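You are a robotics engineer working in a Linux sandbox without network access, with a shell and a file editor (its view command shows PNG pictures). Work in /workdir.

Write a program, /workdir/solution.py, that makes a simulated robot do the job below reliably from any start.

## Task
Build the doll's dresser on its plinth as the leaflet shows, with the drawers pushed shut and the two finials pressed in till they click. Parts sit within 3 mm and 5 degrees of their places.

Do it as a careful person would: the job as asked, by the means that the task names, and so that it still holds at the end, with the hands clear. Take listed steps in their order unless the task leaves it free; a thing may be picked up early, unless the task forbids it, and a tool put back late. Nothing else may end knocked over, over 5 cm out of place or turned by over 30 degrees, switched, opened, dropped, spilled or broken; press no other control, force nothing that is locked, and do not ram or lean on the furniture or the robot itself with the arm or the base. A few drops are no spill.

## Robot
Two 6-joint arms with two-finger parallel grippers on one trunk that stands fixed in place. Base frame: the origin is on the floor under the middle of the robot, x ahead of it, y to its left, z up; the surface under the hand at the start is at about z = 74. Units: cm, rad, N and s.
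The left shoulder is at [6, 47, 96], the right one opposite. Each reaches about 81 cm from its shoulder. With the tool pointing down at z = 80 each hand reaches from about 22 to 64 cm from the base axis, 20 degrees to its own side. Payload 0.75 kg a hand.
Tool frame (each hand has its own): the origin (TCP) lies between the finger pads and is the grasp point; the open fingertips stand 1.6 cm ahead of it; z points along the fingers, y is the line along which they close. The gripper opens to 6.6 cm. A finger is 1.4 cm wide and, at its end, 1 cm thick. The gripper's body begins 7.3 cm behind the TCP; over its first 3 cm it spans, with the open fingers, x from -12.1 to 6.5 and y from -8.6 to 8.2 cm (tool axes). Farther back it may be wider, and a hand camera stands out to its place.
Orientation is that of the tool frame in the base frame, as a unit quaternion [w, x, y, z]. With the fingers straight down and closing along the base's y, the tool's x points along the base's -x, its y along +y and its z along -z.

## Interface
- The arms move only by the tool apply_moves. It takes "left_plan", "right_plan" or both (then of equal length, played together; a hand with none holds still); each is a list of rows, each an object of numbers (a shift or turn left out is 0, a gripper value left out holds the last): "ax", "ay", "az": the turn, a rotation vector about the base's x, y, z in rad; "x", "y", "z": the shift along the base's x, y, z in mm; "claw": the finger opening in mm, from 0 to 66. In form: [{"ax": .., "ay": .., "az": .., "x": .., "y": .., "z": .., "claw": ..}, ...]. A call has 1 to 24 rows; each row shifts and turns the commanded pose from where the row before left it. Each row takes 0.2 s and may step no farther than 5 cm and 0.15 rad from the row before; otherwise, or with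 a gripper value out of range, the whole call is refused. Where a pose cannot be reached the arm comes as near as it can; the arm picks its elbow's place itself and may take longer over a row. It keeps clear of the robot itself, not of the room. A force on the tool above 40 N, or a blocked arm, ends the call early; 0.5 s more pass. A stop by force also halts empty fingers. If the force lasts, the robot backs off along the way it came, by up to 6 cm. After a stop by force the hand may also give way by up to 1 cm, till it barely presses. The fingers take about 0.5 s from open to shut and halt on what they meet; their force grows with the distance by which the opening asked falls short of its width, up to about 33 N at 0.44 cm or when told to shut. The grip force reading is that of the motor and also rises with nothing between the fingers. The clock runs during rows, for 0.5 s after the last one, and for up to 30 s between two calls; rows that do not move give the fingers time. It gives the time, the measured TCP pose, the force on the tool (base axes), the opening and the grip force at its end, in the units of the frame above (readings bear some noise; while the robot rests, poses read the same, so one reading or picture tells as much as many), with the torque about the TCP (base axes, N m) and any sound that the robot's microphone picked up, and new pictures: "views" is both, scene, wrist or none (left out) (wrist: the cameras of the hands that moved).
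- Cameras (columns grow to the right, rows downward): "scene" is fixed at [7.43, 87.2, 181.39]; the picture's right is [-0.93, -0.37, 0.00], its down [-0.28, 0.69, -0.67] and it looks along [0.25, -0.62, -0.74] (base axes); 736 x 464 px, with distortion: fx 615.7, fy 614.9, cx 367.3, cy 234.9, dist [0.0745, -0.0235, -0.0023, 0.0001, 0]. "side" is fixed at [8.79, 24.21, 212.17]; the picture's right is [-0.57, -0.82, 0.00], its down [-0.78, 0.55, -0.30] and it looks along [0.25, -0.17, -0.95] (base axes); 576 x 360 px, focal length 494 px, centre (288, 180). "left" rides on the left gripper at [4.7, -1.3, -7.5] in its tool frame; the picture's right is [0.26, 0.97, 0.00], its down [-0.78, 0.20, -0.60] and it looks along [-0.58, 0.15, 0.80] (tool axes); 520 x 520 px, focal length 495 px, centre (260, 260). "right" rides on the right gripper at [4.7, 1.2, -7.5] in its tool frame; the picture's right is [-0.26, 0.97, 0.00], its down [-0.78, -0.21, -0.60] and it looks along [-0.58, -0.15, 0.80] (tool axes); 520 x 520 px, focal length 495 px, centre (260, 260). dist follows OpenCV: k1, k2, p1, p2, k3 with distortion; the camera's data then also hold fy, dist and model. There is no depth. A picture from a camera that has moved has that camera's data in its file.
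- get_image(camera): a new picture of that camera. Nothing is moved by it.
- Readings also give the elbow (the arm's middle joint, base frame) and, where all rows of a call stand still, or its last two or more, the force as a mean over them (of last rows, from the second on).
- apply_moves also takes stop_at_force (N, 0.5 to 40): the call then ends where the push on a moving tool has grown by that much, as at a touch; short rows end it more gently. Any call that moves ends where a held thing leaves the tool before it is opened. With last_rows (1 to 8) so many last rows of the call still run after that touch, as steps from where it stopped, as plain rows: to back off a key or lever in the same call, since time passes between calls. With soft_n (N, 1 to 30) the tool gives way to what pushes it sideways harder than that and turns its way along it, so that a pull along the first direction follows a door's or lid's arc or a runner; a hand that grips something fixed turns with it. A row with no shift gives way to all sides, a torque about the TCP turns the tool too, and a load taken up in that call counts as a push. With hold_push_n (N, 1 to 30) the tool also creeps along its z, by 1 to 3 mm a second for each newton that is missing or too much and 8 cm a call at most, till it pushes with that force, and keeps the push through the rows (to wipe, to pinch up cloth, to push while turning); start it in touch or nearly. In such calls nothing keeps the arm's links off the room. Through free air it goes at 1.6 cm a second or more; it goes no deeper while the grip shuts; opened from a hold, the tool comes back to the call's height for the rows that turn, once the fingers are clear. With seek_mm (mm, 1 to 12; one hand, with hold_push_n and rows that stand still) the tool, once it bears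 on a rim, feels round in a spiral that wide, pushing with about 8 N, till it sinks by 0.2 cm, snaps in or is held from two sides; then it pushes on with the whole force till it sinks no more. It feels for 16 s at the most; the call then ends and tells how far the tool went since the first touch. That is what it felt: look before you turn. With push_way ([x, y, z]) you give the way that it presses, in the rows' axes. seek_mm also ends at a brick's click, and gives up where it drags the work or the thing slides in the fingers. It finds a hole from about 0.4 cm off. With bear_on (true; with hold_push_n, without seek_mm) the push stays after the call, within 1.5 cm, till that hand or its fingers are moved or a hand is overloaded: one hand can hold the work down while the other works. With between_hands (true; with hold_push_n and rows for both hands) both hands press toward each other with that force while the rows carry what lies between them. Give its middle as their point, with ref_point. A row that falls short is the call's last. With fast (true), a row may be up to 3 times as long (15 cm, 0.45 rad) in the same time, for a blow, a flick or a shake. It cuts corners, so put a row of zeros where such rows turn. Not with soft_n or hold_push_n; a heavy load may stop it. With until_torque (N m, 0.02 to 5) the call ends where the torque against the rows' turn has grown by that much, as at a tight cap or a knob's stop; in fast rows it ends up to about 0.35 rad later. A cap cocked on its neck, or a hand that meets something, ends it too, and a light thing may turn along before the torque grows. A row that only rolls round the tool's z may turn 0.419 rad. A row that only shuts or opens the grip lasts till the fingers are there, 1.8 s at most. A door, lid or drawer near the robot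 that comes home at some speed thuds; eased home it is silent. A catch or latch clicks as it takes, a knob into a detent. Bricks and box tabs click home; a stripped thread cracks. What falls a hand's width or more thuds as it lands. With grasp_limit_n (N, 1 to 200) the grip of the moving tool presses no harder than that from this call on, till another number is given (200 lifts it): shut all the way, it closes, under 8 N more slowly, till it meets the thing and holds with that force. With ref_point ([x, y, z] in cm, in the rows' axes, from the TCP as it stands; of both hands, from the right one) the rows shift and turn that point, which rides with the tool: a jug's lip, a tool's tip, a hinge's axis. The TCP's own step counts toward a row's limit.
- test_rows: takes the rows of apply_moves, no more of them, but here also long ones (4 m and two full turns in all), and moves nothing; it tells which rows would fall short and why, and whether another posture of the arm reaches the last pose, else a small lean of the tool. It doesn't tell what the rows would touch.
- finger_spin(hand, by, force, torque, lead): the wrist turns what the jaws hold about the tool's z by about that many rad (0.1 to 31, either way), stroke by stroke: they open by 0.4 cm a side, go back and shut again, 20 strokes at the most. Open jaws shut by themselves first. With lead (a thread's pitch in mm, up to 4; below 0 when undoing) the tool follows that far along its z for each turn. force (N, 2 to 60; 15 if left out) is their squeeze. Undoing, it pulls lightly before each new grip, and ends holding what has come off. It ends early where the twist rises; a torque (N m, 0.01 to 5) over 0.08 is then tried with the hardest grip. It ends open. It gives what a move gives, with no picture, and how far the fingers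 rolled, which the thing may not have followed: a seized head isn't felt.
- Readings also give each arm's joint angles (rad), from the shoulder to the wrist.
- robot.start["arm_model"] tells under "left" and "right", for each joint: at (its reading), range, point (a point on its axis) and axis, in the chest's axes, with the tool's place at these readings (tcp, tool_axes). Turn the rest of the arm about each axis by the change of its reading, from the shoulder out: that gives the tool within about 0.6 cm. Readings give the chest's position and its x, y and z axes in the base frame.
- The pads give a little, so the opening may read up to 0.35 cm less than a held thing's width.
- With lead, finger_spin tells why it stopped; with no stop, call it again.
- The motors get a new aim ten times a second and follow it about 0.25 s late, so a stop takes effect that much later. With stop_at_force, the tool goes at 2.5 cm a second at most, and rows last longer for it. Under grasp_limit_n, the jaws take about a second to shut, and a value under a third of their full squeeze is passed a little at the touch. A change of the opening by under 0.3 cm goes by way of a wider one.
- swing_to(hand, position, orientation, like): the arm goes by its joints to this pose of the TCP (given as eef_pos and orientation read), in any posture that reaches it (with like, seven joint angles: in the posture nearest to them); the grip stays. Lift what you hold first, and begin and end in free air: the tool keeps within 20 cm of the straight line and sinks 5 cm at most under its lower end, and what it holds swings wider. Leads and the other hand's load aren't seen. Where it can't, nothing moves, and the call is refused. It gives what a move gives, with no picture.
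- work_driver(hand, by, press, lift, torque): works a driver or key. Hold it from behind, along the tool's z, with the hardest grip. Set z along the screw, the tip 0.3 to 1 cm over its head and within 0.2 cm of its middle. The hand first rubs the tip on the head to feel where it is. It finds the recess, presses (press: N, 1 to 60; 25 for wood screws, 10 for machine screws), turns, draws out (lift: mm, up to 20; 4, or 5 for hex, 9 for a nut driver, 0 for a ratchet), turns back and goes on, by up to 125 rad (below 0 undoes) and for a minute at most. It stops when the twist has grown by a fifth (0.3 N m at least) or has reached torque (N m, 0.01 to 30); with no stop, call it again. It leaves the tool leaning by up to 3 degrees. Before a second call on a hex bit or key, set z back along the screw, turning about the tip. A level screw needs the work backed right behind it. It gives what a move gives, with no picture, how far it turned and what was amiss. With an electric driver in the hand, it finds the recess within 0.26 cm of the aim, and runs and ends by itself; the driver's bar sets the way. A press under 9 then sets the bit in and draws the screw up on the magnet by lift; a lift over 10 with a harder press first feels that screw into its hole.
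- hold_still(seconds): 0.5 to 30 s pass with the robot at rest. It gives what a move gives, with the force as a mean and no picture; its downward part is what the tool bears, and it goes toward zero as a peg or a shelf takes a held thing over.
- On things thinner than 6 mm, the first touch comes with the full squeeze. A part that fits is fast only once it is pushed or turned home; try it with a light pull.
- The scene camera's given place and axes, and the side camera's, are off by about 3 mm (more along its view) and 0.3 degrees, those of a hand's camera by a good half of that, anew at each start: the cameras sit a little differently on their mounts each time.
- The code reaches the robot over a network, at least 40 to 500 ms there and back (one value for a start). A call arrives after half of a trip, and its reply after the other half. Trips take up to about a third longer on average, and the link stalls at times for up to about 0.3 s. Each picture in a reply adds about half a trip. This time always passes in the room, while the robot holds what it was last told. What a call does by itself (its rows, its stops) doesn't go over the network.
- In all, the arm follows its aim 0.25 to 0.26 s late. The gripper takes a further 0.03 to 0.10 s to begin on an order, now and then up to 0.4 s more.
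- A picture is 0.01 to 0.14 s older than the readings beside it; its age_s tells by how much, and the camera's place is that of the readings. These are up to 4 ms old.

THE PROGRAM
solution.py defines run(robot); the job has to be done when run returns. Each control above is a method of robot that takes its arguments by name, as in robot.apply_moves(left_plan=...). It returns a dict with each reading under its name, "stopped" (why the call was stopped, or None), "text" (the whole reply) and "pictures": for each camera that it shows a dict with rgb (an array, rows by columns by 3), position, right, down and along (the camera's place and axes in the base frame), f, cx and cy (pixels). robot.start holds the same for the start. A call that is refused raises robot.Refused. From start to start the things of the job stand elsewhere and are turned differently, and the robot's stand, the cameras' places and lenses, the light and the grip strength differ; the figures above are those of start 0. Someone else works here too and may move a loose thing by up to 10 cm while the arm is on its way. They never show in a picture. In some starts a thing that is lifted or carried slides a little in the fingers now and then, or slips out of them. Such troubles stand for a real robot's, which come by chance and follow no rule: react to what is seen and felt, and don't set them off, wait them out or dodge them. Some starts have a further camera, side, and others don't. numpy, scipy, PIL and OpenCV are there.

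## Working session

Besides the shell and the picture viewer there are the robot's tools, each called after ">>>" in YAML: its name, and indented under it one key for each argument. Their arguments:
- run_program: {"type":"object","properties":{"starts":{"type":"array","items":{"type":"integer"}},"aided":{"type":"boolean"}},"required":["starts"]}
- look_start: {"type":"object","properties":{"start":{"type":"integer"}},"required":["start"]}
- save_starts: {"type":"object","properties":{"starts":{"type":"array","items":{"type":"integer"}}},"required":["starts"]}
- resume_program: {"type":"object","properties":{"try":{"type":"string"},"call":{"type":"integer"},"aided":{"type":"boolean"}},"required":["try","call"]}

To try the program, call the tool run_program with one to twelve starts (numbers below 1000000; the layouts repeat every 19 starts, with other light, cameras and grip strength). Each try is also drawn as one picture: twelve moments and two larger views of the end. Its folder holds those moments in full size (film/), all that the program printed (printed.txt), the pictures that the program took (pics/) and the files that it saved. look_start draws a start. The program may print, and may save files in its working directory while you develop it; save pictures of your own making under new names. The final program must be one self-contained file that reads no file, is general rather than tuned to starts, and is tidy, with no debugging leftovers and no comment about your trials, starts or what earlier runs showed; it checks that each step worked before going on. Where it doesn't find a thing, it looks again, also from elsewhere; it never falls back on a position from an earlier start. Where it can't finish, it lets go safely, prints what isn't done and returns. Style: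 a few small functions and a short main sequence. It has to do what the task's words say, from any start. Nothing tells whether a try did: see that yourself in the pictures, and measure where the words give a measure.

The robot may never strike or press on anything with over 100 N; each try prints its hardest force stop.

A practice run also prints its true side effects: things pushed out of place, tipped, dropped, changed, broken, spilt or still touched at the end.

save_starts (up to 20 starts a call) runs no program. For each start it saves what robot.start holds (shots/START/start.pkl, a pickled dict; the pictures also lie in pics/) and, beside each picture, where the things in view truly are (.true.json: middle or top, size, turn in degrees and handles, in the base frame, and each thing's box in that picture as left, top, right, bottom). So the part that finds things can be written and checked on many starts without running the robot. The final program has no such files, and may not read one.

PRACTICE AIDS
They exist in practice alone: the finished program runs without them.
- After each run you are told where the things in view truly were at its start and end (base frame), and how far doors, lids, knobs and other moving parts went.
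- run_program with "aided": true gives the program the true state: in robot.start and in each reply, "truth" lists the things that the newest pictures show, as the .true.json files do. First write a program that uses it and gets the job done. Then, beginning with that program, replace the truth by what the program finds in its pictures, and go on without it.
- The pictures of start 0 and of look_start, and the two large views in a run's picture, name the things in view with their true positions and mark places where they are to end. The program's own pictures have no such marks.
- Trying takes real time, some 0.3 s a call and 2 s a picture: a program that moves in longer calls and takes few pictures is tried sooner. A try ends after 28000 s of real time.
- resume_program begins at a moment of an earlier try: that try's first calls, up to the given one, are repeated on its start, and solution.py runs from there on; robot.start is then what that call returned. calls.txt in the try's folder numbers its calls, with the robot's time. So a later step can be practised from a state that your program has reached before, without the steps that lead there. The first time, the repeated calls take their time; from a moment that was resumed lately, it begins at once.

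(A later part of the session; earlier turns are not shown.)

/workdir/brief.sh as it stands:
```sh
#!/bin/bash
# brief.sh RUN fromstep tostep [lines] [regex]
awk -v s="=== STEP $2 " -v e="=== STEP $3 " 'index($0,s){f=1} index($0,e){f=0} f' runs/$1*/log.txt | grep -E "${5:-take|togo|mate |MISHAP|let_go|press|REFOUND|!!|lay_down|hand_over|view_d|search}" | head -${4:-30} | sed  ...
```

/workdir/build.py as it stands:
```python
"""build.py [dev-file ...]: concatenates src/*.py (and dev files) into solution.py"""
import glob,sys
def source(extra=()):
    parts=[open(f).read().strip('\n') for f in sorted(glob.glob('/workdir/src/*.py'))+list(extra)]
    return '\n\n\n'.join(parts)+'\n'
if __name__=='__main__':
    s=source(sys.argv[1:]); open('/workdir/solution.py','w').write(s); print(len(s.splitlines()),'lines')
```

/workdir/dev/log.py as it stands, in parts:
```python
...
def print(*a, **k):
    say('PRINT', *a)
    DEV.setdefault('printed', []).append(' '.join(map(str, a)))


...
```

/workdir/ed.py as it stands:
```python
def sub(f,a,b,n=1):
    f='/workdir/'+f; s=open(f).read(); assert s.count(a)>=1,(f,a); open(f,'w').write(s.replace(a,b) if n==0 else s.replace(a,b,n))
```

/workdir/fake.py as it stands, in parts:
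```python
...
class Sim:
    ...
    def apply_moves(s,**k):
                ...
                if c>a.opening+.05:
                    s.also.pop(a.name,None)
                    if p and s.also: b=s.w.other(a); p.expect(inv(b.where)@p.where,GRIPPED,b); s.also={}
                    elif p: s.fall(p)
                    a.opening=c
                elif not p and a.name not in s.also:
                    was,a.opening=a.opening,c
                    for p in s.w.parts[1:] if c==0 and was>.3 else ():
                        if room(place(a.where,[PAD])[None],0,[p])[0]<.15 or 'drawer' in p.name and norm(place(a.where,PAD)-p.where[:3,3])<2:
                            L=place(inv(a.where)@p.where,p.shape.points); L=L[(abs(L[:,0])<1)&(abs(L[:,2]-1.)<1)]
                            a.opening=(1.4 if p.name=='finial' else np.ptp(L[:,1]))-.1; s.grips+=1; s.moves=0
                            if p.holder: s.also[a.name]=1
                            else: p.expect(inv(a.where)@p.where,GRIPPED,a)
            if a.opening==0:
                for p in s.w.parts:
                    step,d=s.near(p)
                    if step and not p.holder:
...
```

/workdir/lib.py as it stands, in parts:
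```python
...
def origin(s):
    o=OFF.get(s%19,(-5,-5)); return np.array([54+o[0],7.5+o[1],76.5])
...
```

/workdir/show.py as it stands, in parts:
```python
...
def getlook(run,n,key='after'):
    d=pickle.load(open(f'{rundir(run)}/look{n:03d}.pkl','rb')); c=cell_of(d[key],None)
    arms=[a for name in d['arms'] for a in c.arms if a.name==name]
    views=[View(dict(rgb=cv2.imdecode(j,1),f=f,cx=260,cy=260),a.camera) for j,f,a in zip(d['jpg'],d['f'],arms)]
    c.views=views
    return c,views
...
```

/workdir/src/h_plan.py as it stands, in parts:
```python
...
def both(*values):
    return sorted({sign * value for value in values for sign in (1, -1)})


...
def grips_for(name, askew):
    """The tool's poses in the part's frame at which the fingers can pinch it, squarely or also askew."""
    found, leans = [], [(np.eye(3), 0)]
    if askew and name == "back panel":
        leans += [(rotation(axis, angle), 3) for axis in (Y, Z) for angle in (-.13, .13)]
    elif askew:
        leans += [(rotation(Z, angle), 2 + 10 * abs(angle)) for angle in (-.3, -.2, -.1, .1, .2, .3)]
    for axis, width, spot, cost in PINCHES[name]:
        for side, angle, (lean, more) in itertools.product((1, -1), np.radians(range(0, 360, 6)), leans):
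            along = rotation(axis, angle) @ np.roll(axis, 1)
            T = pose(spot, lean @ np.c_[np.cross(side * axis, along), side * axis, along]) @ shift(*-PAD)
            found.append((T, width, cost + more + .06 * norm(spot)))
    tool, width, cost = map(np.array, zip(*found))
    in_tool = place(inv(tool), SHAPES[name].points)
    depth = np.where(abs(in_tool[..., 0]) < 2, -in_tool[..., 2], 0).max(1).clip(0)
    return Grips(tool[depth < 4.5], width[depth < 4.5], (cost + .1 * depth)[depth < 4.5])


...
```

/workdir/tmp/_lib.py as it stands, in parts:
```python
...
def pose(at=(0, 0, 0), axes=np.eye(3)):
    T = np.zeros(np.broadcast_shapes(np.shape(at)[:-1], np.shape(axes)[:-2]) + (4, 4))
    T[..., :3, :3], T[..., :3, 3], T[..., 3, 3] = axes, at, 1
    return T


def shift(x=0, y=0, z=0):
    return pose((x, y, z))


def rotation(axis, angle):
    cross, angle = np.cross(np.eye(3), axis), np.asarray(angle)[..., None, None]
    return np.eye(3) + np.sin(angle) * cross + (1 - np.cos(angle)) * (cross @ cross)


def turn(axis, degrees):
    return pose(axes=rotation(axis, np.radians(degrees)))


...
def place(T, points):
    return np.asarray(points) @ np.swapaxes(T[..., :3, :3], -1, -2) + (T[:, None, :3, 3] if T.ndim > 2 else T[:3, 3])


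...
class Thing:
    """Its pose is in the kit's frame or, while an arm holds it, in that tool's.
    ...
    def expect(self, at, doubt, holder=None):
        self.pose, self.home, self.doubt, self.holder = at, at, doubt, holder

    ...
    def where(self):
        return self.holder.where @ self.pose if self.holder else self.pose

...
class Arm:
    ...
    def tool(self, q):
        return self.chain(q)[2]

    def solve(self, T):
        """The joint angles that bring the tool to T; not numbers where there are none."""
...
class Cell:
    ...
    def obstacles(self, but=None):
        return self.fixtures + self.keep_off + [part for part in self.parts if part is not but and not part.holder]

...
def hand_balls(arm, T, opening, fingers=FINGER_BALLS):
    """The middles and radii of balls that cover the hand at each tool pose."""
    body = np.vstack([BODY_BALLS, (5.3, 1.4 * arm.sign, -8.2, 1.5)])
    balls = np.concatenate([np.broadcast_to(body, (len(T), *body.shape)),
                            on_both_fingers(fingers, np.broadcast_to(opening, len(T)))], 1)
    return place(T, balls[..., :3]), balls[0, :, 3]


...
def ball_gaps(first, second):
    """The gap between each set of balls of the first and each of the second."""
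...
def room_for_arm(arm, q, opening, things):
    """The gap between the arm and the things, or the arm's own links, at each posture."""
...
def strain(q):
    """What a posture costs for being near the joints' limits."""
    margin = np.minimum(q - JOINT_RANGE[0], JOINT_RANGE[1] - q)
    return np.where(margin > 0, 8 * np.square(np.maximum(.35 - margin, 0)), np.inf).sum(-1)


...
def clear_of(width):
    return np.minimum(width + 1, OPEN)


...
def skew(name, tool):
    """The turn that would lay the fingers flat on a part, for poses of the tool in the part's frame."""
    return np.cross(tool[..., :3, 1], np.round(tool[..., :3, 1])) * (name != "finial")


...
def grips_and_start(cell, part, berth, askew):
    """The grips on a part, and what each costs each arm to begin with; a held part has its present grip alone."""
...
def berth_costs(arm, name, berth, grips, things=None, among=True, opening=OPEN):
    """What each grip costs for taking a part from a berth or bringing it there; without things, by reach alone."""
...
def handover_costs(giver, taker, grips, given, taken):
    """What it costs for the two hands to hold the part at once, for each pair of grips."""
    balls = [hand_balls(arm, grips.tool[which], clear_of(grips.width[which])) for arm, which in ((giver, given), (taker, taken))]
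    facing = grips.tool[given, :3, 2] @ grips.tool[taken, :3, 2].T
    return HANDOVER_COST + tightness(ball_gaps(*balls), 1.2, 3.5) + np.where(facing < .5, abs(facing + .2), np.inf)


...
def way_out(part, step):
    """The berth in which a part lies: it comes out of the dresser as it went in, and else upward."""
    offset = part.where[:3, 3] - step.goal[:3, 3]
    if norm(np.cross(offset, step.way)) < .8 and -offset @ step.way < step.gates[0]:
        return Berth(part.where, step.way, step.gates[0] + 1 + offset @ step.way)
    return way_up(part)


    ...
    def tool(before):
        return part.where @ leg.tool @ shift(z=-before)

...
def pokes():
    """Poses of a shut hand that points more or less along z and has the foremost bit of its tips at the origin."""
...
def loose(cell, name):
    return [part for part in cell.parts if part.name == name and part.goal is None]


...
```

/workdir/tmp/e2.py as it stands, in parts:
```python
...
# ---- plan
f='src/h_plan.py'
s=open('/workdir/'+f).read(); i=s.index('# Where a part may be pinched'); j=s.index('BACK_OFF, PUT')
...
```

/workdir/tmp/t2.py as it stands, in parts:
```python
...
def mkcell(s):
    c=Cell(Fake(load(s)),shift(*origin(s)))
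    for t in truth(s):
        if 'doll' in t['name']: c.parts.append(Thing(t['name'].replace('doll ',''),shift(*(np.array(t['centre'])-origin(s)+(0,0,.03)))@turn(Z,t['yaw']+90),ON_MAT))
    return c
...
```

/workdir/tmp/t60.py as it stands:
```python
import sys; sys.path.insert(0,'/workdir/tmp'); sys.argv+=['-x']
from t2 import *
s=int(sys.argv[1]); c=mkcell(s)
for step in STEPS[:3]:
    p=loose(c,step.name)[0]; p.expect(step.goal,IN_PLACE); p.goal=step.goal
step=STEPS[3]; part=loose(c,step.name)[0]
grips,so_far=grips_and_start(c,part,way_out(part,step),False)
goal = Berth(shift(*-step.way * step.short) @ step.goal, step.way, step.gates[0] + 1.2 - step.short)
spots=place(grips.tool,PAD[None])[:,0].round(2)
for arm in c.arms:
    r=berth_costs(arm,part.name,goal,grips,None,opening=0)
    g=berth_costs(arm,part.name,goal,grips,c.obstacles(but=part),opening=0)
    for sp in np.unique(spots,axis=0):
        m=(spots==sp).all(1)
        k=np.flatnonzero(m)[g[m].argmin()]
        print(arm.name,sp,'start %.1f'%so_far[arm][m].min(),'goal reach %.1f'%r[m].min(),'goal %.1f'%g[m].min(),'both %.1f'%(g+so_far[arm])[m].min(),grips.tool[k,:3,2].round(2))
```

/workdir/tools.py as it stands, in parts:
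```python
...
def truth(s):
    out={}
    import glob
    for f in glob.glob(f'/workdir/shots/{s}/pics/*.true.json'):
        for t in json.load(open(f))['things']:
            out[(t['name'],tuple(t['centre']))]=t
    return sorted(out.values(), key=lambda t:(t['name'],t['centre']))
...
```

```bash
cd /workdir && cat >> tmp/t60.py <<'E'
L,R=c.arms
off_line = norm(np.cross(place(grips.tool, PAD[None])[:, 0], step.way), axis=1)
tg=grips.cost+.2*off_line+berth_costs(L,part.name,goal,grips,c.obstacles(but=part),opening=0)+2*strain(L.solve(shift(*-goal.way * goal.length) @ goal.pose @ grips.tool))
given=np.flatnonzero(np.isfinite(so_far[R])); taken=np.flatnonzero(np.isfinite(tg))
H=handover_costs(R,L,grips,given,taken)
balls = [hand_balls(arm, grips.tool[which], clear_of(grips.width[which])) for arm, which in ((R, given), (L, taken))]
G=ball_gaps(*balls); F=grips.tool[given, :3, 2] @ grips.tool[taken, :3, 2].T
tot=H+(so_far[R]+grips.cost)[given][:,None]+tg[taken]
print(len(given),len(taken),G.max())
for k in np.argsort(tot.ravel())[:6]:
    i,j=np.unravel_index(k,tot.shape); a,b=given[i],taken[j]
    print('%.1f'%tot[i,j],'H %.1f gap %.1f facing %.2f'%(H[i,j],G[i,j],F[i,j]),spots[a],grips.tool[a,:3,2].round(2),'%.1f'%so_far[R][a],spots[b],grips.tool[b,:3,2].round(2),'%.1f'%tg[b])
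for sp in np.unique(spots,axis=0):
  for arm,cost in ((R,so_far[R]),(L,tg)):
    m=(spots==sp).all(1)&np.isfinite(cost)
    if m.any(): print(arm.name,sp,sorted(set((round(np.degrees(np.arctan2(t[1,2],-t[2,2]))),round(float(x),1)) for t,x in zip(grips.tool[m],cost[m]))))
E
python3 tmp/t60.py 0 | tail -n +25 | cut -c1-330
```

```text
199 25 2.453256607055664
16.1 H 4.4 gap 1.3 facing 0.41 [ 0.  -4.4  0. ] [ 0.    0.67 -0.74] 3.7 [0.  1.5 0. ] [ 0.   -0.41 -0.91] 7.7
inf H inf gap -5.5 facing 0.31 [0.   3.1  0.45] [ 0.    0.81 -0.59] 7.5 [ 0.  -4.8  0. ] [ 0.   -0.31 -0.95] 10.6
inf H inf gap -5.5 facing 0.31 [0.   3.1  0.45] [ 0.    0.81 -0.59] 7.5 [ 0.  -4.4  0. ] [ 0.   -0.31 -0.95] 2.8
inf H inf gap -7.8 facing 0.21 [0.   3.1  0.45] [ 0.    0.81 -0.59] 7.5 [0.  1.5 0. ] [ 0.   -0.41 -0.91] 7.7
inf H inf gap -6.2 facing 0.31 [0.   3.1  0.45] [ 0.    0.81 -0.59] 7.5 [0.  1.5 0. ] [ 0.   -0.31 -0.95] 0.8
inf H inf gap -4.7 facing 0.41 [0.   3.1  0.45] [ 0.    0.81 -0.59] 7.5 [0.  1.5 0. ] [ 0.   -0.21 -0.98] 6.5
right [ 0.  -4.8  0. ] [(-18, 1.0), (-18, 1.1), (-12, 0.3), (-6, 0.1), (0, 0.0), (6, 0.1), (12, 0.1), (18, 0.2), (24, 0.3), (30, 0.3), (36, 0.4), (36, 0.5), (42, 3.2)]
left [ 0.  -4.8  0. ] [(-24, 8.4), (-18, 3.6), (-18, 10.6)]
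right [ 0.  -4.4  0. ] [(-18, 1.3), (-18, 2.8), (-12, 0.4), (-6, 0.2), (0, 0.0), (6, 0.1), (12, 0.1), (18, 0.2), (24, 0.3), (30, 0.3), (36, 0.4), (36, 0.5), (42, 3.2), (42, 3.7)]
left [ 0.  -4.4  0. ] [(-18, 2.8)]
right [ 0.   -3.1   0.45] [(-12, 0.5), (-6, 0.1), (0, 0.0), (6, 0.0), (12, 0.0), (18, 0.0), (24, 0.0), (30, 0.0), (36, 0.1), (42, 0.3)]
right [ 0.  -2.1  0. ] [(-12, 1.1), (-6, 0.2), (0, 0.1), (6, 0.1), (12, 0.2), (18, 0.3), (24, 0.3), (30, 0.4), (36, 0.5), (42, 3.2)]
right [ 0.  -1.8  0. ] [(-12, 1.3), (-6, 0.3), (0, 0.1), (6, 0.1), (12, 0.1), (18, 0.2), (24, 0.3), (30, 0.3), (36, 0.5), (42, 3.2)]
right [ 0.  -1.5  0. ] [(-12, 1.7), (-6, 0.3), (0, 0.1), (6, 0.1), (12, 0.1), (18, 0.2), (24, 0.3), (30, 0.3), (36, 0.5), (42, 3.2)]
right [0.  1.5 0. ] [(0, 0.4), (6, 0.2), (12, 0.2), (18, 0.2), (24, 0.3), (30, 0.3), (36, 0.5), (42, 0.6)]
left [0.  1.5 0. ] [(-24, 7.7), (-18, 0.8), (-12, 1.3), (-12, 6.5), (-6, 3.9)]
right [0.  1.8 0. ] [(0, 0.5), (6, 0.2), (12, 0.2), (18, 0.2), (24, 0.3), (30, 0.3), (36, 0.5), (42, 0.6), (48, 6.8)]
left [0.  1.8 0. ] [(-18, 1.1), (-12, 1.2), (-12, 1.8), (-6, 1.3), (-6, 8.6)]
right [0.  2.1 0. ] [(0, 0.6), (0, 0.7), (6, 0.2), (12, 0.2), (18, 0.2), (24, 0.3), (30, 0.3), (36, 0.5), (42, 0.6), (48, 3.7)]
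left [0.  2.1 0. ] [(-18, 2.5), (-12, 0.7), (-12, 7.7), (-6, 0.8), (-6, 6.8)]
right [0.   3.1  0.45] [(0, 1.1), (6, 0.3), (12, 0.1), (18, 0.1), (24, 0.0), (30, 0.0), (36, 0.1), (42, 0.2), (48, 0.3), (54, 7.5)]
left [0.   3.1  0.45] [(-12, 3.5), (-6, 2.4), (-6, 4.3), (0, 3.2)]
right [0.  4.4 0. ] [(6, 0.7), (12, 0.4), (18, 0.3), (24, 0.3), (30, 0.4), (36, 0.5), (42, 0.6), (48, 0.7)]
left [0.  4.4 0. ] [(0, 9.7)]
right [0.  4.8 0. ] [(6, 0.8), (12, 0.4), (18, 0.3), (24, 0.3), (30, 0.4), (36, 0.5), (42, 0.6), (48, 0.7)]
```

```bash
cd /workdir && time python3 tmp/t2.py 1 2 3 4 6 7 18 5 2>&1 | cut -c1-200
```

```text
1 3 drawer shelf  6.0 R[4.5 @0,-4.4,0 z0,.7,-.7] >hand> L[4.5 @0,1.5,0 z0,-.2,-10] (1s)
1 7 red drawer    3.5 L[5.5 @.6,0,.5 z0,0,-1.0] >down [-17.   3.] up[0. 0. 1.]> L[5.5 @-1.2,0,.5 z.3,0,-10] (5s)
1 9 blue drawer   3.5 L[5.5 @.6,0,.5 z0,0,-1.0] >down [-17.  -4.] up[0. 0. 1.]> L[5.5 @-1.2,0,.5 z.4,0,-.9] (6s)
1 12 plate shelf   7.7 R[2.4 @0,-4.8,0 z0,.1,-10] >hand> L[0.6 @-.9,1.5,0 z1.0,0,0] (3s)
1 13 plate shelf   3.9 L[2.4 @0,4.8,0 z0,-.2,-10] >hand> R[0.6 @-.5,0,0 z.9,.5,0] (2s)
1 16 finial        3.0 R[1.4 @0,0,.3 z.8,0,-.6] (5s)
2 12 plate shelf   7.7 R[2.4 @0,-4.8,0 z0,.1,-10] >hand> L[0.6 @-.9,1.5,0 z1.0,0,0] (3s)
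2 13 plate shelf   3.9 L[2.4 @0,4.8,0 z0,-.2,-10] >hand> R[0.6 @-.5,0,0 z.9,.5,0] (2s)
3 3 drawer shelf  8.9 L[4.5 @0,2.1,0 z0,-.6,-.8] >hand> R[4.5 @0,-4.8,0 z0,1.0,0] >hand> L[4.5 @0,2.1,0 z0,-.2,-10] (3s)
3 4 worktop       4.8 R[5.8 @0,-6.0,0 z0,.6,-.8] >hand> L[5.8 @0,0,0 z0,-.8,-.6] (1s)
3 7 red drawer    3.5 L[5.5 @.6,0,.5 z0,0,-1.0] >down [-17.  -4.] up[0. 0. 1.]> L[5.5 @-1.2,0,.5 z.3,0,-10] (6s)
3 8 blue drawer   3.5 R[5.5 @-.7,0,.5 z.4,0,-.9] >down [-17.  -4.] up[0. 0. 1.]> L[5.5 @-1.2,0,.5 z.4,0,-.9] (9s)
3 9 blue drawer   3.5 R[5.5 @-.7,0,.5 z.4,0,-.9] >down [-17.  -4.] up[0. 0. 1.]> L[5.5 @-1.2,0,.5 z.4,0,-.9] (5s)
3 12 plate shelf   7.7 R[2.4 @0,-4.8,0 z0,.1,-10] >hand> L[0.6 @-.9,1.5,0 z1.0,0,0] (2s)
3 13 plate shelf   4.7 L[2.4 @0,1.5,0 z0,-.2,-10] >hand> R[0.6 @-.5,-3.0,0 z.8,.6,0] (2s)
3 15 finial        3.3 R[1.4 @0,0,.3 z.8,0,-.6] (5s)
3 16 finial        9.5 R[1.4 @0,0,.1 z.9,0,-.5] >down [-17.  -7.] up[-1.  0.  0.]> L[1.4 @0,0,0 z10,0,-.1] (22s)
4 8 blue drawer   3.5 R[5.5 @-1.2,0,.5 z.5,0,-.9] >down [-17.  -4.] up[0. 0. 1.]> L[5.5 @-1.2,0,.5 z.4,0,-.9] (9s)
4 9 blue drawer   3.5 R[5.5 @-1.2,0,.5 z.5,0,-.9] >down [-17.  -4.] up[0. 0. 1.]> L[5.5 @-1.2,0,.5 z.4,0,-.9] (5s)
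4 12 plate shelf   7.7 R[2.4 @0,-4.8,0 z0,.1,-10] >hand> L[0.6 @-.9,1.5,0 z1.0,0,0] (2s)
4 13 plate shelf   4.9 L[2.4 @0,1.5,0 z0,-.2,-10] >hand> R[0.6 @-.5,-3.0,0 z.7,.7,0] (2s)
4 15 finial        3.2 R[1.4 @0,0,.3 z.9,0,-.5] (7s)
4 16 finial        9.5 R[1.4 @0,0,.1 z.9,0,-.5] >down [-17.  -7.] up[-1.  0.  0.]> L[1.4 @0,0,0 z10,0,-.1] (25s)
6 3 drawer shelf  13.9 L[4.5 @0,3.1,.5 z0,-.6,-.8] >hand> R[4.5 @0,-4.8,0 z0,1.0,0] >hand> L[4.5 @0,2.1,0 z0,-.2,-10] (1s)
6 4 worktop       0.0  FAIL the worktop cannot be brought to its place as it lies (16s)
6 5 back panel    8.9 L[0.5 @0,-3.8,6.8 z.1,-.8,-.6] (2s)
6 7 red drawer    3.5 L[5.5 @.6,0,.5 z0,0,-1.0] >down [-17.  -4.] up[0. 0. 1.]> L[5.5 @-1.2,0,.5 z.3,0,-10] (5s)
6 8 blue drawer   3.7 R[5.5 @-1.2,0,.5 z.5,0,-.9] >down [-17.  -4.] up[-1.  0.  0.]> L[5.5 @-1.2,0,.5 z.4,0,-.9] (7s)
6 9 blue drawer   3.7 R[5.5 @-1.2,0,.5 z.5,0,-.9] >down [-17.  -4.] up[-1.  0.  0.]> L[5.5 @-1.2,0,.5 z.4,0,-.9] (4s)
6 10 rack side     7.3 L[0.6 @-.3,0,2.7 z.2,0,-10] >hand> R[0.6 @.3,0,-2.5 z-1.0,0,0] >hand> L[0.6 @-.3,0,2.7 z.6,0,-.8] (5s)
6 12 plate shelf   7.7 R[2.4 @0,-4.8,0 z0,.1,-10] >hand> L[0.6 @-.9,1.5,0 z1.0,0,0] (1s)
6 13 plate shelf   6.8 L[2.4 @0,0,0 z0,0,-1.0] >hand> R[2.4 @0,4.8,0 z0,-10,.2] >hand> L[0.6 @-.5,0,0 z10,.2,0] (5s)
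6 15 finial        9.3 R[1.4 @0,0,.1 z.5,0,-.9] >down [-17.  -7.] up[-1.  0.  0.]> L[1.4 @0,0,0 z10,0,-.1] (32s)
6 16 finial        9.8 R[1.4 @0,0,.1 z.7,0,-.7] >down [-17.  -7.] up[1. 0. 0.]> L[1.4 @0,0,0 z-10,0,-.1] (20s)
7 3 drawer shelf  12.5 R[4.5 @0,-3.1,.4 z0,0,-1.0] >down [-17.  -3.] up[0. 0. 1.]> L[4.5 @0,3.1,.5 z0,-.2,-10] (2s)
7 6 red drawer    2.9 L[5.5 @-1.2,0,.5 z.8,0,-.6] (3s)
7 7 red drawer    5.9 L[5.5 @.6,0,.5 z0,0,-1.0] >down [-17.   5.] up[0. 0. 1.]> L[5.5 @-1.2,0,.5 z.8,0,-.6] (4s)
7 10 rack side     3.7 L[0.6 @.3,0,2.7 z-.4,0,-.9] >hand> R[0.6 @-.3,0,-2.5 z10,0,-.2] (3s)
7 12 plate shelf   7.8 R[2.4 @0,-4.8,0 z0,.1,-10] >hand> L[0.6 @-.9,1.5,0 z1.0,0,0] (2s)
7 13 plate shelf   3.9 L[2.4 @0,4.8,0 z0,-.2,-10] >hand> R[0.6 @-.5,0,0 z.9,.5,0] (1s)
7 16 finial        3.0 R[1.4 @0,0,.3 z.1,.8,-.6] (3s)
18 3 drawer shelf  9.5 R[4.5 @0,-4.4,0 z0,.7,-.7] >hand> L[4.5 @0,2.1,0 z0,-.3,-10] (1s)
18 4 worktop       9.2 R[5.8 @0,-6.0,0 z.1,.7,-.7] >hand> L[5.8 @0,0,0 z0,-.8,-.6] (26s)
18 5 back panel    5.6 L[0.5 @0,3.8,3.0 z.1,-.9,-.5] (2s)
18 8 blue drawer   3.6 R[5.5 @-.7,0,.5 z.3,0,-10] >down [-17.  -4.] up[-1.  0.  0.]> L[5.5 @-1.2,0,.5 z.9,0,-.5] (9s)
18 9 blue drawer   3.5 R[5.5 @-1.2,0,.5 z.3,0,-10] >down [-17.  -4.] up[0. 0. 1.]> L[5.5 @-1.2,0,.5 z.3,0,-10] (5s)
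18 12 plate shelf   7.8 R[2.4 @0,-4.8,0 z0,.1,-10] >hand> L[0.6 @-.9,1.5,0 z1.0,0,0] (1s)
18 13 plate shelf   4.6 L[2.4 @0,4.8,0 z0,-.2,-10] >hand> R[0.6 @-.5,0,0 z.9,.5,0] (1s)
18 14 cornice       4.7 R[3.7 @0,0,0 z0,.4,-.9] >hand> L[3.7 @0,4.7,0 z0,-10,-.2] (1s)
18 15 finial        3.1 R[1.4 @0,0,.3 z.9,0,-.5] (3s)
18 16 finial        9.1 R[1.4 @0,0,.1 z.4,0,-.9] >down [-17.  -1.] up[-1.  0.  0.]> L[1.4 @0,0,0 z10,0,-.1] (39s)
5 6 red drawer    4.5 L[5.5 @-1.2,0,.5 z.6,0,-.8] (19s)
5 7 red drawer    4.0 L[5.5 @-.7,0,.5 z.5,0,-.9] (1s)
5 9 blue drawer   3.5 R[5.5 @.6,0,.5 z-.1,0,-10] >down [-17.  -3.] up[0. 0. 1.]> L[5.5 @-1.2,0,.5 z.4,0,-.9] (6s)
5 12 plate shelf   7.7 R[2.4 @0,-4.8,0 z0,.1,-10] >hand> L[0.6 @-.9,1.5,0 z1.0,0,0] (2s)
5 13 plate shelf   3.9 L[2.4 @0,4.8,0 z0,-.2,-10] >hand> R[0.6 @-.5,0,0 z.9,.5,0] (2s)
real	4m13.642s
user	7m38.392s
sys	0m15.509s
```

```bash
cd /workdir && cat > tmp/t61.py <<'E'
import sys; sys.path.insert(0,'/workdir/tmp'); sys.argv+=['-x']
from t2 import *
s=int(sys.argv[1]); c=mkcell(s); K=int(sys.argv[2])
for step in STEPS[:K]:
    p=loose(c,step.name)[0]; p.expect(step.goal,IN_PLACE); p.goal=step.goal
step=STEPS[K]; part=loose(c,step.name)[0]
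berth=way_out(part,step)
grips,so_far=grips_and_start(c,part,berth,True)
spots=place(grips.tool,PAD[None])[:,0].round(2)
for arm in c.arms:
    r=berth_costs(arm,part.name,berth,grips,None)
    for k in np.argsort(r)[:14]:
        if np.isfinite(r[k]):
            at=berth.pose@grips.tool[k]; w=grips.width[k]
            vis=[(at@shift(z=-BACK_OFF),OPEN),(at@shift(z=-1.5),clear_of(w)),(at,clear_of(w))]
            gaps=[room_for_arm(arm,arm.solve(T[None]),o,c.obstacles())[0] for T,o in vis]
            gaps2=[room_for_arm(arm,arm.solve(T[None]),o,c.obstacles(but=part))[0] for T,o in vis]
            print(arm.name,spots[k],grips.tool[k,:3,2].round(2),'skew %.2f'%norm(skew(part.name,grips.tool[k])),'reach %.1f'%r[k],'all %.1f'%so_far[arm][k],np.round(gaps,2),np.round(gaps2,2))
E
python3 tmp/t61.py 6 4; echo; python3 tmp/t61.py 18 4;  grep -h "take worktop" runs/012_start25/log.txt runs/012_start37/log.txt | cut -c1-150 | head
```

```text
right [ 0. -6.  0.] [ 0.22  0.71 -0.67] skew 0.30 reach 0.3 all 4.8 [ 1.07  0.16 -0.16] [ 1.07  0.16 -0.16]
right [ 0. -6.  0.] [ 0.2   0.64 -0.74] skew 0.30 reach 0.3 all 3.6 [ 1.56  0.35 -0.01] [1.63 0.62 0.31]
right [ 0. -6.  0.] [ 0.24  0.77 -0.59] skew 0.30 reach 0.3 all inf [ 0.58 -0.12 -0.95] [ 0.58 -0.12 -0.95]
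right [ 0.  -4.5  0.3] [ 0.22  0.71 -0.67] skew 0.30 reach 0.3 all 6.7 [ 1.42 -0.07 -0.03] [1.58 0.61 0.25]
right [ 0.  -4.7  0. ] [ 0.22  0.71 -0.67] skew 0.30 reach 0.3 all 7.0 [ 1.28 -0.07 -0.09] [1.28 0.37 0.07]
right [ 0.  -4.5  0.3] [ 0.24  0.77 -0.59] skew 0.30 reach 0.3 all inf [ 0.76 -0.08 -0.65] [ 0.76  0.09 -0.65]
right [ 0.  -4.7  0. ] [ 0.24  0.77 -0.59] skew 0.30 reach 0.4 all inf [ 0.49 -0.17 -0.95] [ 0.49 -0.17 -0.95]
right [ 0.  -4.5  0.3] [ 0.2   0.64 -0.74] skew 0.30 reach 0.4 all 4.3 [ 1.6   0.03 -0.01] [2.36 1.19 0.28]
right [ 0.  -4.7  0. ] [ 0.2   0.64 -0.74] skew 0.30 reach 0.4 all 6.9 [ 1.4  -0.07 -0.08] [2.06 0.84 0.18]
right [ 0. -6.  0.] [ 0.26  0.83 -0.5 ] skew 0.30 reach 0.4 all inf [-0.79 -1.79 -2.54] [-0.79 -1.79 -2.54]
right [ 0. -6.  0.] [ 0.17  0.56 -0.81] skew 0.30 reach 0.4 all 3.6 [ 1.72  0.37 -0.01] [2.2  1.23 0.43]
right [ 0.  -3.   0.3] [ 0.22  0.71 -0.67] skew 0.30 reach 0.4 all inf [ 1.26 -0.07 -0.43] [ 1.7   0.98 -0.43]
right [ 0.  -4.5  0.3] [ 0.26  0.83 -0.5 ] skew 0.30 reach 0.4 all inf [-0.49 -1.49 -2.24] [-0.49 -1.49 -2.24]
right [ 0.  -3.   0.3] [ 0.24  0.77 -0.59] skew 0.30 reach 0.4 all inf [ 0.83 -0.2  -1.66] [ 0.83 -0.2  -1.66]
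```

```bash
cd /workdir && cat > tmp/t62.py <<'E'
import sys; sys.path.insert(0,'/workdir/tmp'); sys.argv+=['-x']
from t2 import *
s=int(sys.argv[1]); c=mkcell(s); K=4
step=STEPS[K]; part=loose(c,step.name)[0]; arm=c.arms[1]
print(arm.base[:3,3],part.where[:3,3])
JOINT_STOPS[:]+=[[-1],[1]]
for y in (-6,-6.6):
 for sk in (.3,.35):
  for el in (30,36,42,48,54):
    for side in (1,-1):
        al=np.array([0,np.cos(np.radians(el)),-np.sin(np.radians(el))])
        T=pose((0,y,0),rotation(Z,-sk)@np.c_[np.cross(side*X,al),side*X,al])@shift(*-PAD)
        W=part.where@T
        q=arm.solve(W); 
        if W[2,0]>0: print(y,sk,el,side,'%.1f'%norm(W[:3,3]-HAND*W[:3,2]-arm.base[:3,3]),q.round(2))
E
python3 tmp/t62.py 6; ls runs | grep 012_; grep -h "take worktop" runs/0*/log.txt | cut -c1-150 | sort -k6 | uniq -f3 | head -20
```

```text
[-53.  -64.5  19.5] [  5.2 -18.2   1.3]
-6 0.3 30 1 58.1 [0.41 1.22 0.77 1.24 0.77 1.49]
-6 0.3 36 1 58.7 [0.43 1.23 0.7  1.03 0.79 1.69]
-6 0.3 42 1 59.5 [0.44 1.25 0.58 0.82 0.85 1.9 ]
-6 0.3 48 1 60.4 [0.46 1.35 0.34 0.62 0.99 2.11]
-6 0.3 54 1 61.6 [0.48 1.39 0.2  0.48 1.13 2.24]
-6 0.35 30 1 57.4 [0.42 1.19 0.84 1.29 0.7  1.46]
-6 0.35 36 1 58.1 [0.44 1.19 0.78 1.06 0.72 1.68]
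-6 0.35 42 1 58.9 [0.45 1.21 0.67 0.83 0.78 1.91]
-6 0.35 48 1 59.9 [0.47 1.27 0.49 0.62 0.9  2.12]
-6 0.35 54 1 61.1 [0.49 1.39 0.2  0.46 1.1  2.29]
-6.6 0.3 30 1 57.9 [0.4  1.21 0.8  1.25 0.77 1.46]
-6.6 0.3 36 1 58.4 [0.42 1.21 0.73 1.04 0.78 1.67]
-6.6 0.3 42 1 59.2 [0.43 1.23 0.62 0.83 0.84 1.87]
-6.6 0.3 48 1 60.2 [0.45 1.3  0.43 0.64 0.96 2.07]
-6.6 0.3 54 1 61.3 [0.47 1.39 0.2  0.48 1.13 2.23]
-6.6 0.35 30 1 57.2 [0.41 1.18 0.87 1.3  0.71 1.43]
-6.6 0.35 36 1 57.8 [0.43 1.18 0.8  1.07 0.72 1.66]
-6.6 0.35 42 1 58.6 [0.44 1.19 0.7  0.84 0.77 1.88]
-6.6 0.35 48 1 59.7 [0.46 1.25 0.55 0.64 0.88 2.08]
-6.6 0.35 54 1 60.9 [0.48 1.4  0.2  0.46 1.1  2.29]
012_start19
012_start20
012_start21
012_start22
012_start23
012_start24
012_start25
012_start26
012_start28
012_start34
012_start35
012_start37
[135 239s] take worktop at [  5.19 -18.19   1.3 ] right w5.8 at [ 0.  -4.   0.2] z[ 0.    0.77 -0.64] cam[0.  0.6 0.8]
[108 191s] take worktop at [  5.19 -18.2    1.3 ] right w5.8 at [0.  0.  0.1] z[ 0.    0.5  -0.87] cam[0.  0.9 0.5]
[161 266s] take worktop at [  5.2 -18.2   1.3] right w5.8 at [ 0.  -2.   0.2] z[ 0.    0.64 -0.77] cam[0.  0.8 0.6]
[135 268s] take worktop at [  5.2 -18.2   1.3] right w5.8 at [ 0.  -2.   0.2] z[ 0.    0.67 -0.74] cam[0.  0.7 0.7]
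[283 573s] take worktop at [  5.2 -18.2   1.3] right w5.8 at [ 0.  -4.   0.2] z[ 0.    0.67 -0.74] cam[0.  0.7 0.7]
[156 334s] take worktop at [  5.2 -18.2   1.3] right w5.8 at [ 0.  -4.   0.2] z[ 0.    0.74 -0.67] cam[0.  0.7 0.7]
[152 318s] take worktop at [  5.2 -18.2   1.3] right w5.8 at [ 0.  -6.   0.2] z[ 0.    0.67 -0.74] cam[0.  0.7 0.7]
[121 240s] take worktop at [  5.2 -18.2   1.3] right w5.8 at [0.  0.  0.2] z[ 0.    0.5  -0.87] cam[0.  0.9 0.5]
[122 240s] take worktop at [  5.21 -18.18   1.31] left w5.8 at [0.  4.  0.1] z[ 0.   -0.5  -0.87] cam[ 0.   0.9 -0.5]
[161 344s] take worktop at [-15.25  -9.84   9.87] left w5.8 at [0.  0.  0.2] z[ 0.   -0.81 -0.59] cam[ 0.  -0.6  0.8]
```

```bash
cd /workdir && python3 - <<'E'
from ed import sub
sub('src/h_plan.py','for angle in (-.3, -.2, -.1, .1, .2, .3)]','for angle in both(.12, .24, .3, .35)]')
E
python3 tmp/t61.py 6 4; (python3 fake.py 0 > tmp/f0.txt 2>&1 &) ; timeout 500 python3 fake.py 1 drop=4,9,15 > tmp/f1.txt 2>&1; cat tmp/f0.txt tmp/f1.txt
```

```text
left [0. 6. 0.] [ 0.3  -0.81 -0.5 ] skew 0.34 reach 1.0 all inf [-3.99 -4.41 -4.34] [-3.99 -4.41 -4.34]
left [0. 6. 0.] [ 0.3  -0.81 -0.5 ] skew 0.34 reach 1.5 all inf [-3.   -2.63 -2.61] [-3.   -2.63 -2.61]
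right [ 0. -6.  0.] [ 0.3   0.81 -0.5 ] skew 0.34 reach 0.8 all inf [-0.79 -1.79 -2.54] [-0.79 -1.79 -2.54]
right [ 0. -6.  0.] [ 0.28  0.76 -0.59] skew 0.34 reach 0.8 all inf [ 0.39 -0.26 -0.95] [ 0.39 -0.26 -0.95]
right [ 0. -6.  0.] [ 0.31  0.86 -0.41] skew 0.34 reach 0.9 all inf [-2.7  -3.51 -4.12] [-2.7  -3.51 -4.12]
right [ 0.  -4.5  0.3] [ 0.3   0.81 -0.5 ] skew 0.34 reach 1.0 all inf [-0.49 -1.49 -2.24] [-0.49 -1.49 -2.24]
right [ 0.  -4.7  0. ] [ 0.3   0.81 -0.5 ] skew 0.34 reach 1.0 all inf [-0.79 -1.79 -2.54] [-0.79 -1.79 -2.54]
right [ 0. -6.  0.] [ 0.25  0.7  -0.67] skew 0.34 reach 1.1 all inf [ 0.94 -0.06 -0.36] [ 0.94 -0.06 -0.36]
right [ 0. -6.  0.] [ 0.28  0.76 -0.59] skew 0.34 reach 1.2 all inf [ 0.23  0.17 -0.26] [ 0.23  0.17 -0.26]
right [ 0. -6.  0.] [ 0.3   0.81 -0.5 ] skew 0.34 reach 1.3 all inf [-0.1  -0.28 -0.75] [-0.1  -0.28 -0.75]
right [ 0. -6.  0.] [ 0.25  0.7  -0.67] skew 0.34 reach 1.4 all 4.8 [ 0.77  0.42 -0.1 ] [0.77 0.64 0.23]
right [ 0.  -4.5  0.3] [ 0.3   0.81 -0.5 ] skew 0.34 reach 1.5 all inf [ 0.52 -0.18 -0.82] [ 0.52 -0.08 -0.82]
right [ 0.  -4.7  0. ] [ 0.3   0.81 -0.5 ] skew 0.34 reach 1.5 all inf [ 0.17 -0.36 -0.82] [ 0.17 -0.36 -0.82]
right [ 0. -6.  0.] [ 0.31  0.86 -0.41] skew 0.34 reach 1.5 all inf [-0.17 -0.78 -1.3 ] [-0.17 -0.78 -1.3 ]
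[163 340s] real 39 cpu 39 step 3 |  | Trying again: the fingers closed to 0.0 cm on the drawer shelf. | Trying again: the fingers closed to 0.0 cm on the drawer shelf. | Trying again: the fingers closed to 0.0 cm on the drawer shelf. | Trying again: the fingers closed to 0.0 cm on the drawer shelf. | Trying again: the fingers closed to 0.0 cm on the drawer shelf. | Not done: drawer shelf, worktop, back panel, red drawer, red drawer, blue drawer, blue drawer, rack side, rack side, plate shelf, plate shelf, cornice, finial, finial.
```

```bash
cd /workdir && sed -i 's/0,\[p\])\[0\]<.15 or/0,[p])[0]<.35 or/' fake.py; sleep 5; cat tmp/f0.txt | cut -c1-300; pkill -f fake.py; (python3 fake.py 0 > tmp/f0.txt 2>&1 &) ; timeout 550 python3 fake.py 1 drop=4,9,15 > tmp/f1.txt 2>&1; echo; cat tmp/f0.txt; echo; cat tmp/f1.txt
```

```text
[153 313s] real 40 cpu 40 step 3 |  | Trying again: the fingers closed to 0.0 cm on the drawer shelf. | Trying again: the fingers closed to 0.0 cm on the drawer shelf. | Trying again: the fingers closed to 0.0 cm on the drawer shelf. | Trying again: the fingers closed to 0.0 cm on the drawer shelf. 


[261 514s] real 83 cpu 83 step 6 | ing again: no fingertip gets at the red drawer. | Trying again: no fingertip gets at the red drawer. | Trying again: no fingertip gets at the red drawer. | Trying again: no fingertip gets at the red drawer. | Trying again: no fingertip gets at the red drawer. | Trying again: no fingertip gets at the red drawer. | Trying again: no fingertip gets at the red drawer. | Not done: red drawer, red drawer, blue drawer, blue drawer, rack side, rack side, plate shelf, plate shelf, cornice, finial, finial.
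```

```bash
cd /workdir && sleep 20; cat tmp/f0.txt; W=170 ./brief.sh fake1_ 6 7 30; W=170 ./brief.sh fake1_ 3 4 40
```

```text
183 take red drawer at [-5.6 21.1 1.54] left w5.5 at [-1.2 0. 0.5] z[ 0.31 0. -0.95] cam[1. 0. 0.3]
196 red drawer 316/319 togo 5.77 off -57.5 +0.5 -0.6|-0.2 +0.2 +0.1 
200 red drawer 296/301 togo 4.05 off -40.4 +0.1 +0.7|+0.1 -0.0 -0.2 
201 let_go 
206 red drawer 209/216 togo 1.70 off -16.9 +0.0 -0.1|+0.3 +0.1 +0.1 
206 press red drawer 0.0
206 MISHAP in press no fingertip gets at the red drawer
206 MISHAP in seat no fingertip gets at the red drawer
208 red drawer 199/205 togo 1.69 off -16.8 +0.0 -0.1|+0.4 +0.0 +0.1 
208 press red drawer 0.0
208 MISHAP in press no fingertip gets at the red drawer
208 MISHAP in seat no fingertip gets at the red drawer
213 red drawer 0/0 togo 1.68 off -16.8 +0.0 +0.0|+0.0 +0.0 +0.0 
213 view_dresser 
217 red drawer 218/225 togo 1.68 off -16.9 -0.0 -0.1|-0.1 +0.3 -0.0 
217 press red drawer 0.0
217 MISHAP in press no fingertip gets at the red drawer
217 MISHAP in seat no fingertip gets at the red drawer
221 red drawer 0/0 togo 1.69 off -16.9 +0.0 +0.0|+0.0 +0.0 +0.0 
221 view_dresser 
225 red drawer 219/226 togo 1.70 off -16.9 +0.1 -0.1|-0.1 +0.3 -0.0 
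225 press red drawer 0.0
225 MISHAP in press no fingertip gets at the red drawer
225 MISHAP in seat no fingertip gets at the red drawer
229 red drawer 0/0 togo 1.69 off -16.9 +0.0 +0.0|+0.0 +0.0 +0.0 
229 view_dresser 
233 red drawer 218/225 togo 1.68 off -16.9 -0.0 -0.1|-0.0 +0.2 +0.0 
233 press red drawer 0.0
233 MISHAP in press no fingertip gets at the red drawer
233 MISHAP in seat no fingertip gets at the red drawer
72 take ds at [ -3.5 -18.2 1.1] right w4.5 at [ 0. -4.4 0. ] z[ 0. 0.74 -0.67] cam[0. 0.7 0.7]
79 hand_over 
84 MISHAP in hand_over the ds has slipped out of the fingers
86 search ['ds'] -> []
88 search ['ds'] -> []
90 search ['ds'] -> ['drawer shelf [-12.71 6. 0.3 ] [ 0. -0. 56.]']
90 take ds at [-12.71 6. 0.3 ] left w4.5 at [0. 3.1 0.5] z[ 0. -0.1 -0.99] cam[ 0. 1. -0.1]
101 ds 395/404 togo 5.73 off -57.3 -0.3 +0.2|+0.1 +0.1 +0.1 
105 ds 349/355 togo 4.01 off -40.1 -0.3 +1.0|-0.0 -0.1 -0.0 
109 ds 190/195 togo 1.77 off -17.6 -0.0 +1.2|-0.1 -0.3 -0.1 
110 let_go 
115 ds 179/186 togo 1.32 off -13.2 -0.3 -0.0|-0.0 -0.1 -0.0 
115 press ds 0.0
116 MISHAP in travel no free way for the left arm
123 ds 267/270 togo 1.33 off -13.3 -0.2 -0.0|+0.0 +0.2 +0.0 
129 ds 182/184 togo 0.00 off -0.0 -0.3 +0.0|+0.0 -0.3 +0.1 
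```

```bash
cd /workdir && cat lib.py | head -40; cat show.py | head -30; cat tmp/f0.txt
```

```text
import build as _b
open('/workdir/tmp/_lib.py','w').write(_b.source())
exec(compile(_b.source(),'/workdir/tmp/_lib.py','exec'))
from tools import load,truth,save,sheet,hcat,up
import pickle,time,sys
np.set_printoptions(linewidth=200,suppress=True,precision=2)
OFF={0:(0,0),8:(0,0),11:(0,0),1:(-5,0),3:(0,5),15:(0,5),17:(0,5),4:(-5,10),6:(5,10),7:(0,-5),16:(0,-5),18:(5,0)}
def origin(s):
    o=OFF.get(s%19,(-5,-5)); return np.array([54+o[0],7.5+o[1],76.5])
class Fake:
    class Refused(Exception): pass
    def __init__(s,start): s.start=start
def overlay(view,things,k=2,rot=True):
    e=visible_edges(view,things); t,w=match(view,things,e,3); at=view.project(edge_points(things,e))
    im=cv2.resize(view.rgb,None,fx=k,fy=k,interpolation=cv2.INTER_CUBIC)
    for u,o,w in zip(at,norm(t-at,axis=1),w):
        cv2.circle(im,tuple(np.round(((u+.5)*k-.5)*8).astype(int).tolist()),8 if k>1 else 5,(0,255,255) if o<1 and w>.05 else (255,0,255),-1,cv2.LINE_AA,3)
    h=cv2.resize(draw(view,things).hidden.astype(np.uint8),None,fx=k,fy=k,interpolation=cv2.INTER_NEAREST)
    cv2.drawContours(im,cv2.findContours(h,cv2.RETR_LIST,cv2.CHAIN_APPROX_NONE)[0],-1,(255,128,0),1)
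    return np.rot90(im,2) if rot else im
"""show.py RUN n1 n2 ... : overlays of looks (after fit); -b before; -r raw"""
from lib import *
import glob
exec(open('/workdir/dev/log.py').read().split('_look, _photo')[0])
print=_print
def rundir(r): return sorted(glob.glob(f'/workdir/runs/{r}*'))[0]
def getlook(run,n,key='after'):
    d=pickle.load(open(f'{rundir(run)}/look{n:03d}.pkl','rb')); c=cell_of(d[key],None)
    arms=[a for name in d['arms'] for a in c.arms if a.name==name]
    views=[View(dict(rgb=cv2.imdecode(j,1),f=f,cx=260,cy=260),a.camera) for j,f,a in zip(d['jpg'],d['f'],arms)]
    c.views=views
    return c,views
def getstate(run,i): return cell_of(pickle.load(open(f'{rundir(run)}/state{i:02d}.pkl','rb'))['state'],None)
if __name__=='__main__':
    a=sys.argv[2:]; ns=[int(x) for x in a if x[0]!='-']; ims=[];lab=[]; k=2 if '-2' in a else 1
    for n in ns:
        c,views=getlook(sys.argv[1],n,'before' if '-b' in a else 'after')
        for v in views:
            ims.append(np.rot90(up(v.rgb,k),2) if '-r' in a else overlay(v,c.scenery(),k)); lab.append(f'{n}{v.camera.holder.name[0]}')
    sheet('a',ims,min(len(ims),3 if k==1 else 2),lab)
```

```bash
cd /workdir && grep -n "look[0-9]* " runs/fake1_start1/log.txt | awk -F'look' '{print $1,$2}' | grep "\[206" | cut -c1-60; cat > tmp/t63.py <<'E'
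import sys; sys.path.insert(0,'/workdir')
from show import *
cell,_=getlook(sys.argv[1],int(sys.argv[2])); step=STEPS[int(sys.argv[3])]
part=min([p for p in cell.parts if p.name==step.name],key=lambda p:norm(p.where-step.goal))
facing = turn(Y, 90 if step.way[0] else 180) @ pokes()
def tool(part_at, before): return shift(*place(part_at, step.spot) - before * step.way) @ facing
for arm in cell.arms:
    start, end = arm.solve(tool(part.where, 2.5)), arm.solve(tool(step.goal, .5))
    cost = strain(start) + 3 * strain(end); fine=np.flatnonzero(np.isfinite(cost))
    g1=room_for_arm(arm, start[fine], PEEP, cell.obstacles()); g2=room_for_arm(arm, end[fine], 0, cell.obstacles(but=part) + [Thing(part.name, step.goal)])
    print(arm.name,len(fine))
    for k in np.argsort(-np.minimum(g1-.3,g2))[:8]: print(facing[fine[k],:3,2].round(2),facing[fine[k],:3,1].round(2),'%.1f %.2f %.2f'%(cost[fine[k]],g1[k],g2[k]))
E
N=$(grep "^\[206" runs/fake1_start1/log.txt | grep -o "look[0-9]*" | head -1 | tr -d 'look'); python3 tmp/t63.py fake1_ $N 6
```

```text
204:[206 395s]   39 l -0.2 -0.2 +0.0|-0.1 +0.1 +0.2 r -0.0 +
left 296
[ 0.67 -0.37 -0.64] [-0.   -0.87  0.5 ] 1.5 0.07 0.07
[ 0.67 -0.37 -0.64] [ 0.37  0.92 -0.14] 1.5 0.07 0.40
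[ 0.67 -0.37 -0.64] [-0.37 -0.92  0.14] 1.5 0.07 0.17
[ 0.67 -0.37 -0.64] [-0.74 -0.33 -0.58] 1.5 -0.02 -0.39
[ 0.81  0.   -0.59] [-0.29  0.87 -0.4 ] 0.3 -0.11 0.22
[ 0.81  0.   -0.59] [ 0.29 -0.87  0.4 ] 0.0 -0.11 -0.35
[ 0.67 -0.37 -0.64] [0.74 0.33 0.58] 1.5 -0.11 0.08
[ 0.67  0.37 -0.64] [-0.64  0.72 -0.25] 0.6 -0.13 -0.06
right 165
[ 0.81  0.   -0.59] [-0.29  0.87 -0.4 ] 1.0 -0.11 0.22
[ 0.81  0.   -0.59] [ 0.29 -0.87  0.4 ] 1.0 -0.11 -0.35
[ 0.67  0.37 -0.64] [-0.64  0.72 -0.25] 0.7 -0.13 -0.06
[ 0.91  0.   -0.41] [0. 1. 0.] 1.6 -0.14 -0.20
[ 0.67  0.   -0.74] [-0.64 -0.5  -0.58] 0.6 -0.14 -0.10
[ 0.67  0.   -0.74] [-0.74 -0.   -0.67] 0.7 -0.14 -0.10
[ 0.67  0.37 -0.64] [-0.74  0.33 -0.58] 0.7 -0.14 -0.11
[ 0.67  0.   -0.74] [0.64 0.5  0.58] 0.8 -0.15 -0.09
```

```bash
cd /workdir && cat >> tmp/t63.py <<'E'
for p in cell.parts:
    if p.goal is None: print(p.name,p.where[:3,3].round(1))
E
python3 tmp/t63.py fake1_ 39 6 | tail -12; python3 - <<'E'
import sys; sys.path.insert(0,'/workdir')
from lib import *
for s in range(19):
    print(s,[ (t['name'][0],tuple((np.array(t['centre'])-origin(s))[:2].round().astype(int).tolist()),round(t['yaw']+90)) for t in truth(s) if 'doll' in t['name']])
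E
cat tmp/f0.txt
```

```text
[ 0.67  0.   -0.74] [0.64 0.5  0.58] 0.8 -0.15 -0.09
cornice [-11.  -18.2   1.3]
rack side [-16.6  27.    5.1]
rack side [-16.6  31.5   5.1]
plate shelf [-17.5 -18.2   1.1]
plate shelf [ 0.9 21.5  1.1]
finial [  0.5 -30.8   1.8]
finial [  6.  -30.8   1.8]
red drawer [-2.6 -3.1  2.9]
red drawer [-10.1   6.2   1.5]
blue drawer [-17.5 -30.8   1.5]
blue drawer [-10.6  -5.3   1.5]
0 [('b', (-18, -31), 0), ('b', (-8, -31), 0), ('r', (-10, 4), -18), ('r', (-8, 22), 27)]
1 [('b', (-18, -31), 0), ('b', (-11, -5), 146), ('r', (-10, 6), 131), ('r', (-6, 21), 194)]
2 [('b', (-18, -30), 165), ('b', (-5, -30), -15), ('r', (-12, 5), 98), ('r', (-9, 29), 210)]
3 [('b', (-18, -31), 0), ('b', (-8, -31), 0), ('r', (-16, -4), -83), ('r', (-6, 29), -27)]
4 [('b', (-18, -31), 0), ('b', (-8, -31), 0), ('r', (-17, 3), 130), ('r', (-9, 18), 90)]
5 [('b', (-18, -7), 87), ('b', (-10, -5), 210), ('r', (-9, 4), -13), ('r', (-6, 28), 20)]
6 [('b', (-18, -31), 0), ('b', (-8, -31), 0), ('r', (-11, -3), -15), ('r', (-9, 28), -22)]
7 [('b', (-8, -31), 0), ('b', (-8, 2), -2), ('r', (-5, 16), 90), ('r', (-5, 30), 264)]
8 [('b', (-18, -31), 0), ('b', (-8, -31), 0), ('r', (-12, -3), 118), ('r', (-9, 29), 156)]
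9 [('b', (-18, -31), 0), ('b', (-5, -30), -4), ('r', (-16, 3), -13), ('r', (-9, 30), 265)]
10 [('b', (-17, -31), 234), ('b', (-8, -31), 0), ('r', (-15, 8), -10), ('r', (-8, 25), 0)]
11 [('b', (-18, -31), 0), ('b', (-17, 2), 8), ('r', (-9, 11), 262), ('r', (-6, 24), 6)]
12 [('b', (-18, -31), 0), ('b', (-8, -31), 0), ('r', (-9, 15), 249), ('r', (-9, 1), 70)]
13 [('b', (-13, 1), -39), ('b', (-10, -30), 269), ('r', (-7, 29), -74), ('r', (-6, 20), 113)]
14 [('b', (-18, -31), 0), ('b', (-8, -31), 0), ('r', (-18, 5), -81), ('r', (-9, 6), 200)]
15 [('b', (-16, -31), 115), ('b', (-8, -31), 0), ('r', (-13, -4), -24), ('r', (-11, 31), 180)]
16 [('b', (-18, -31), 0), ('b', (-9, -30), 203), ('r', (-15, 6), -85), ('r', (-10, 30), 3)]
17 [('b', (-18, -31), 0), ('b', (-8, -31), 0), ('r', (-13, 7), 61), ('r', (-8, -5), 168)]
18 [('b', (-18, -32), -81), ('b', (-10, -31), 257), ('r', (-16, -2), -23), ('r', (-8, 25), 96)]
```

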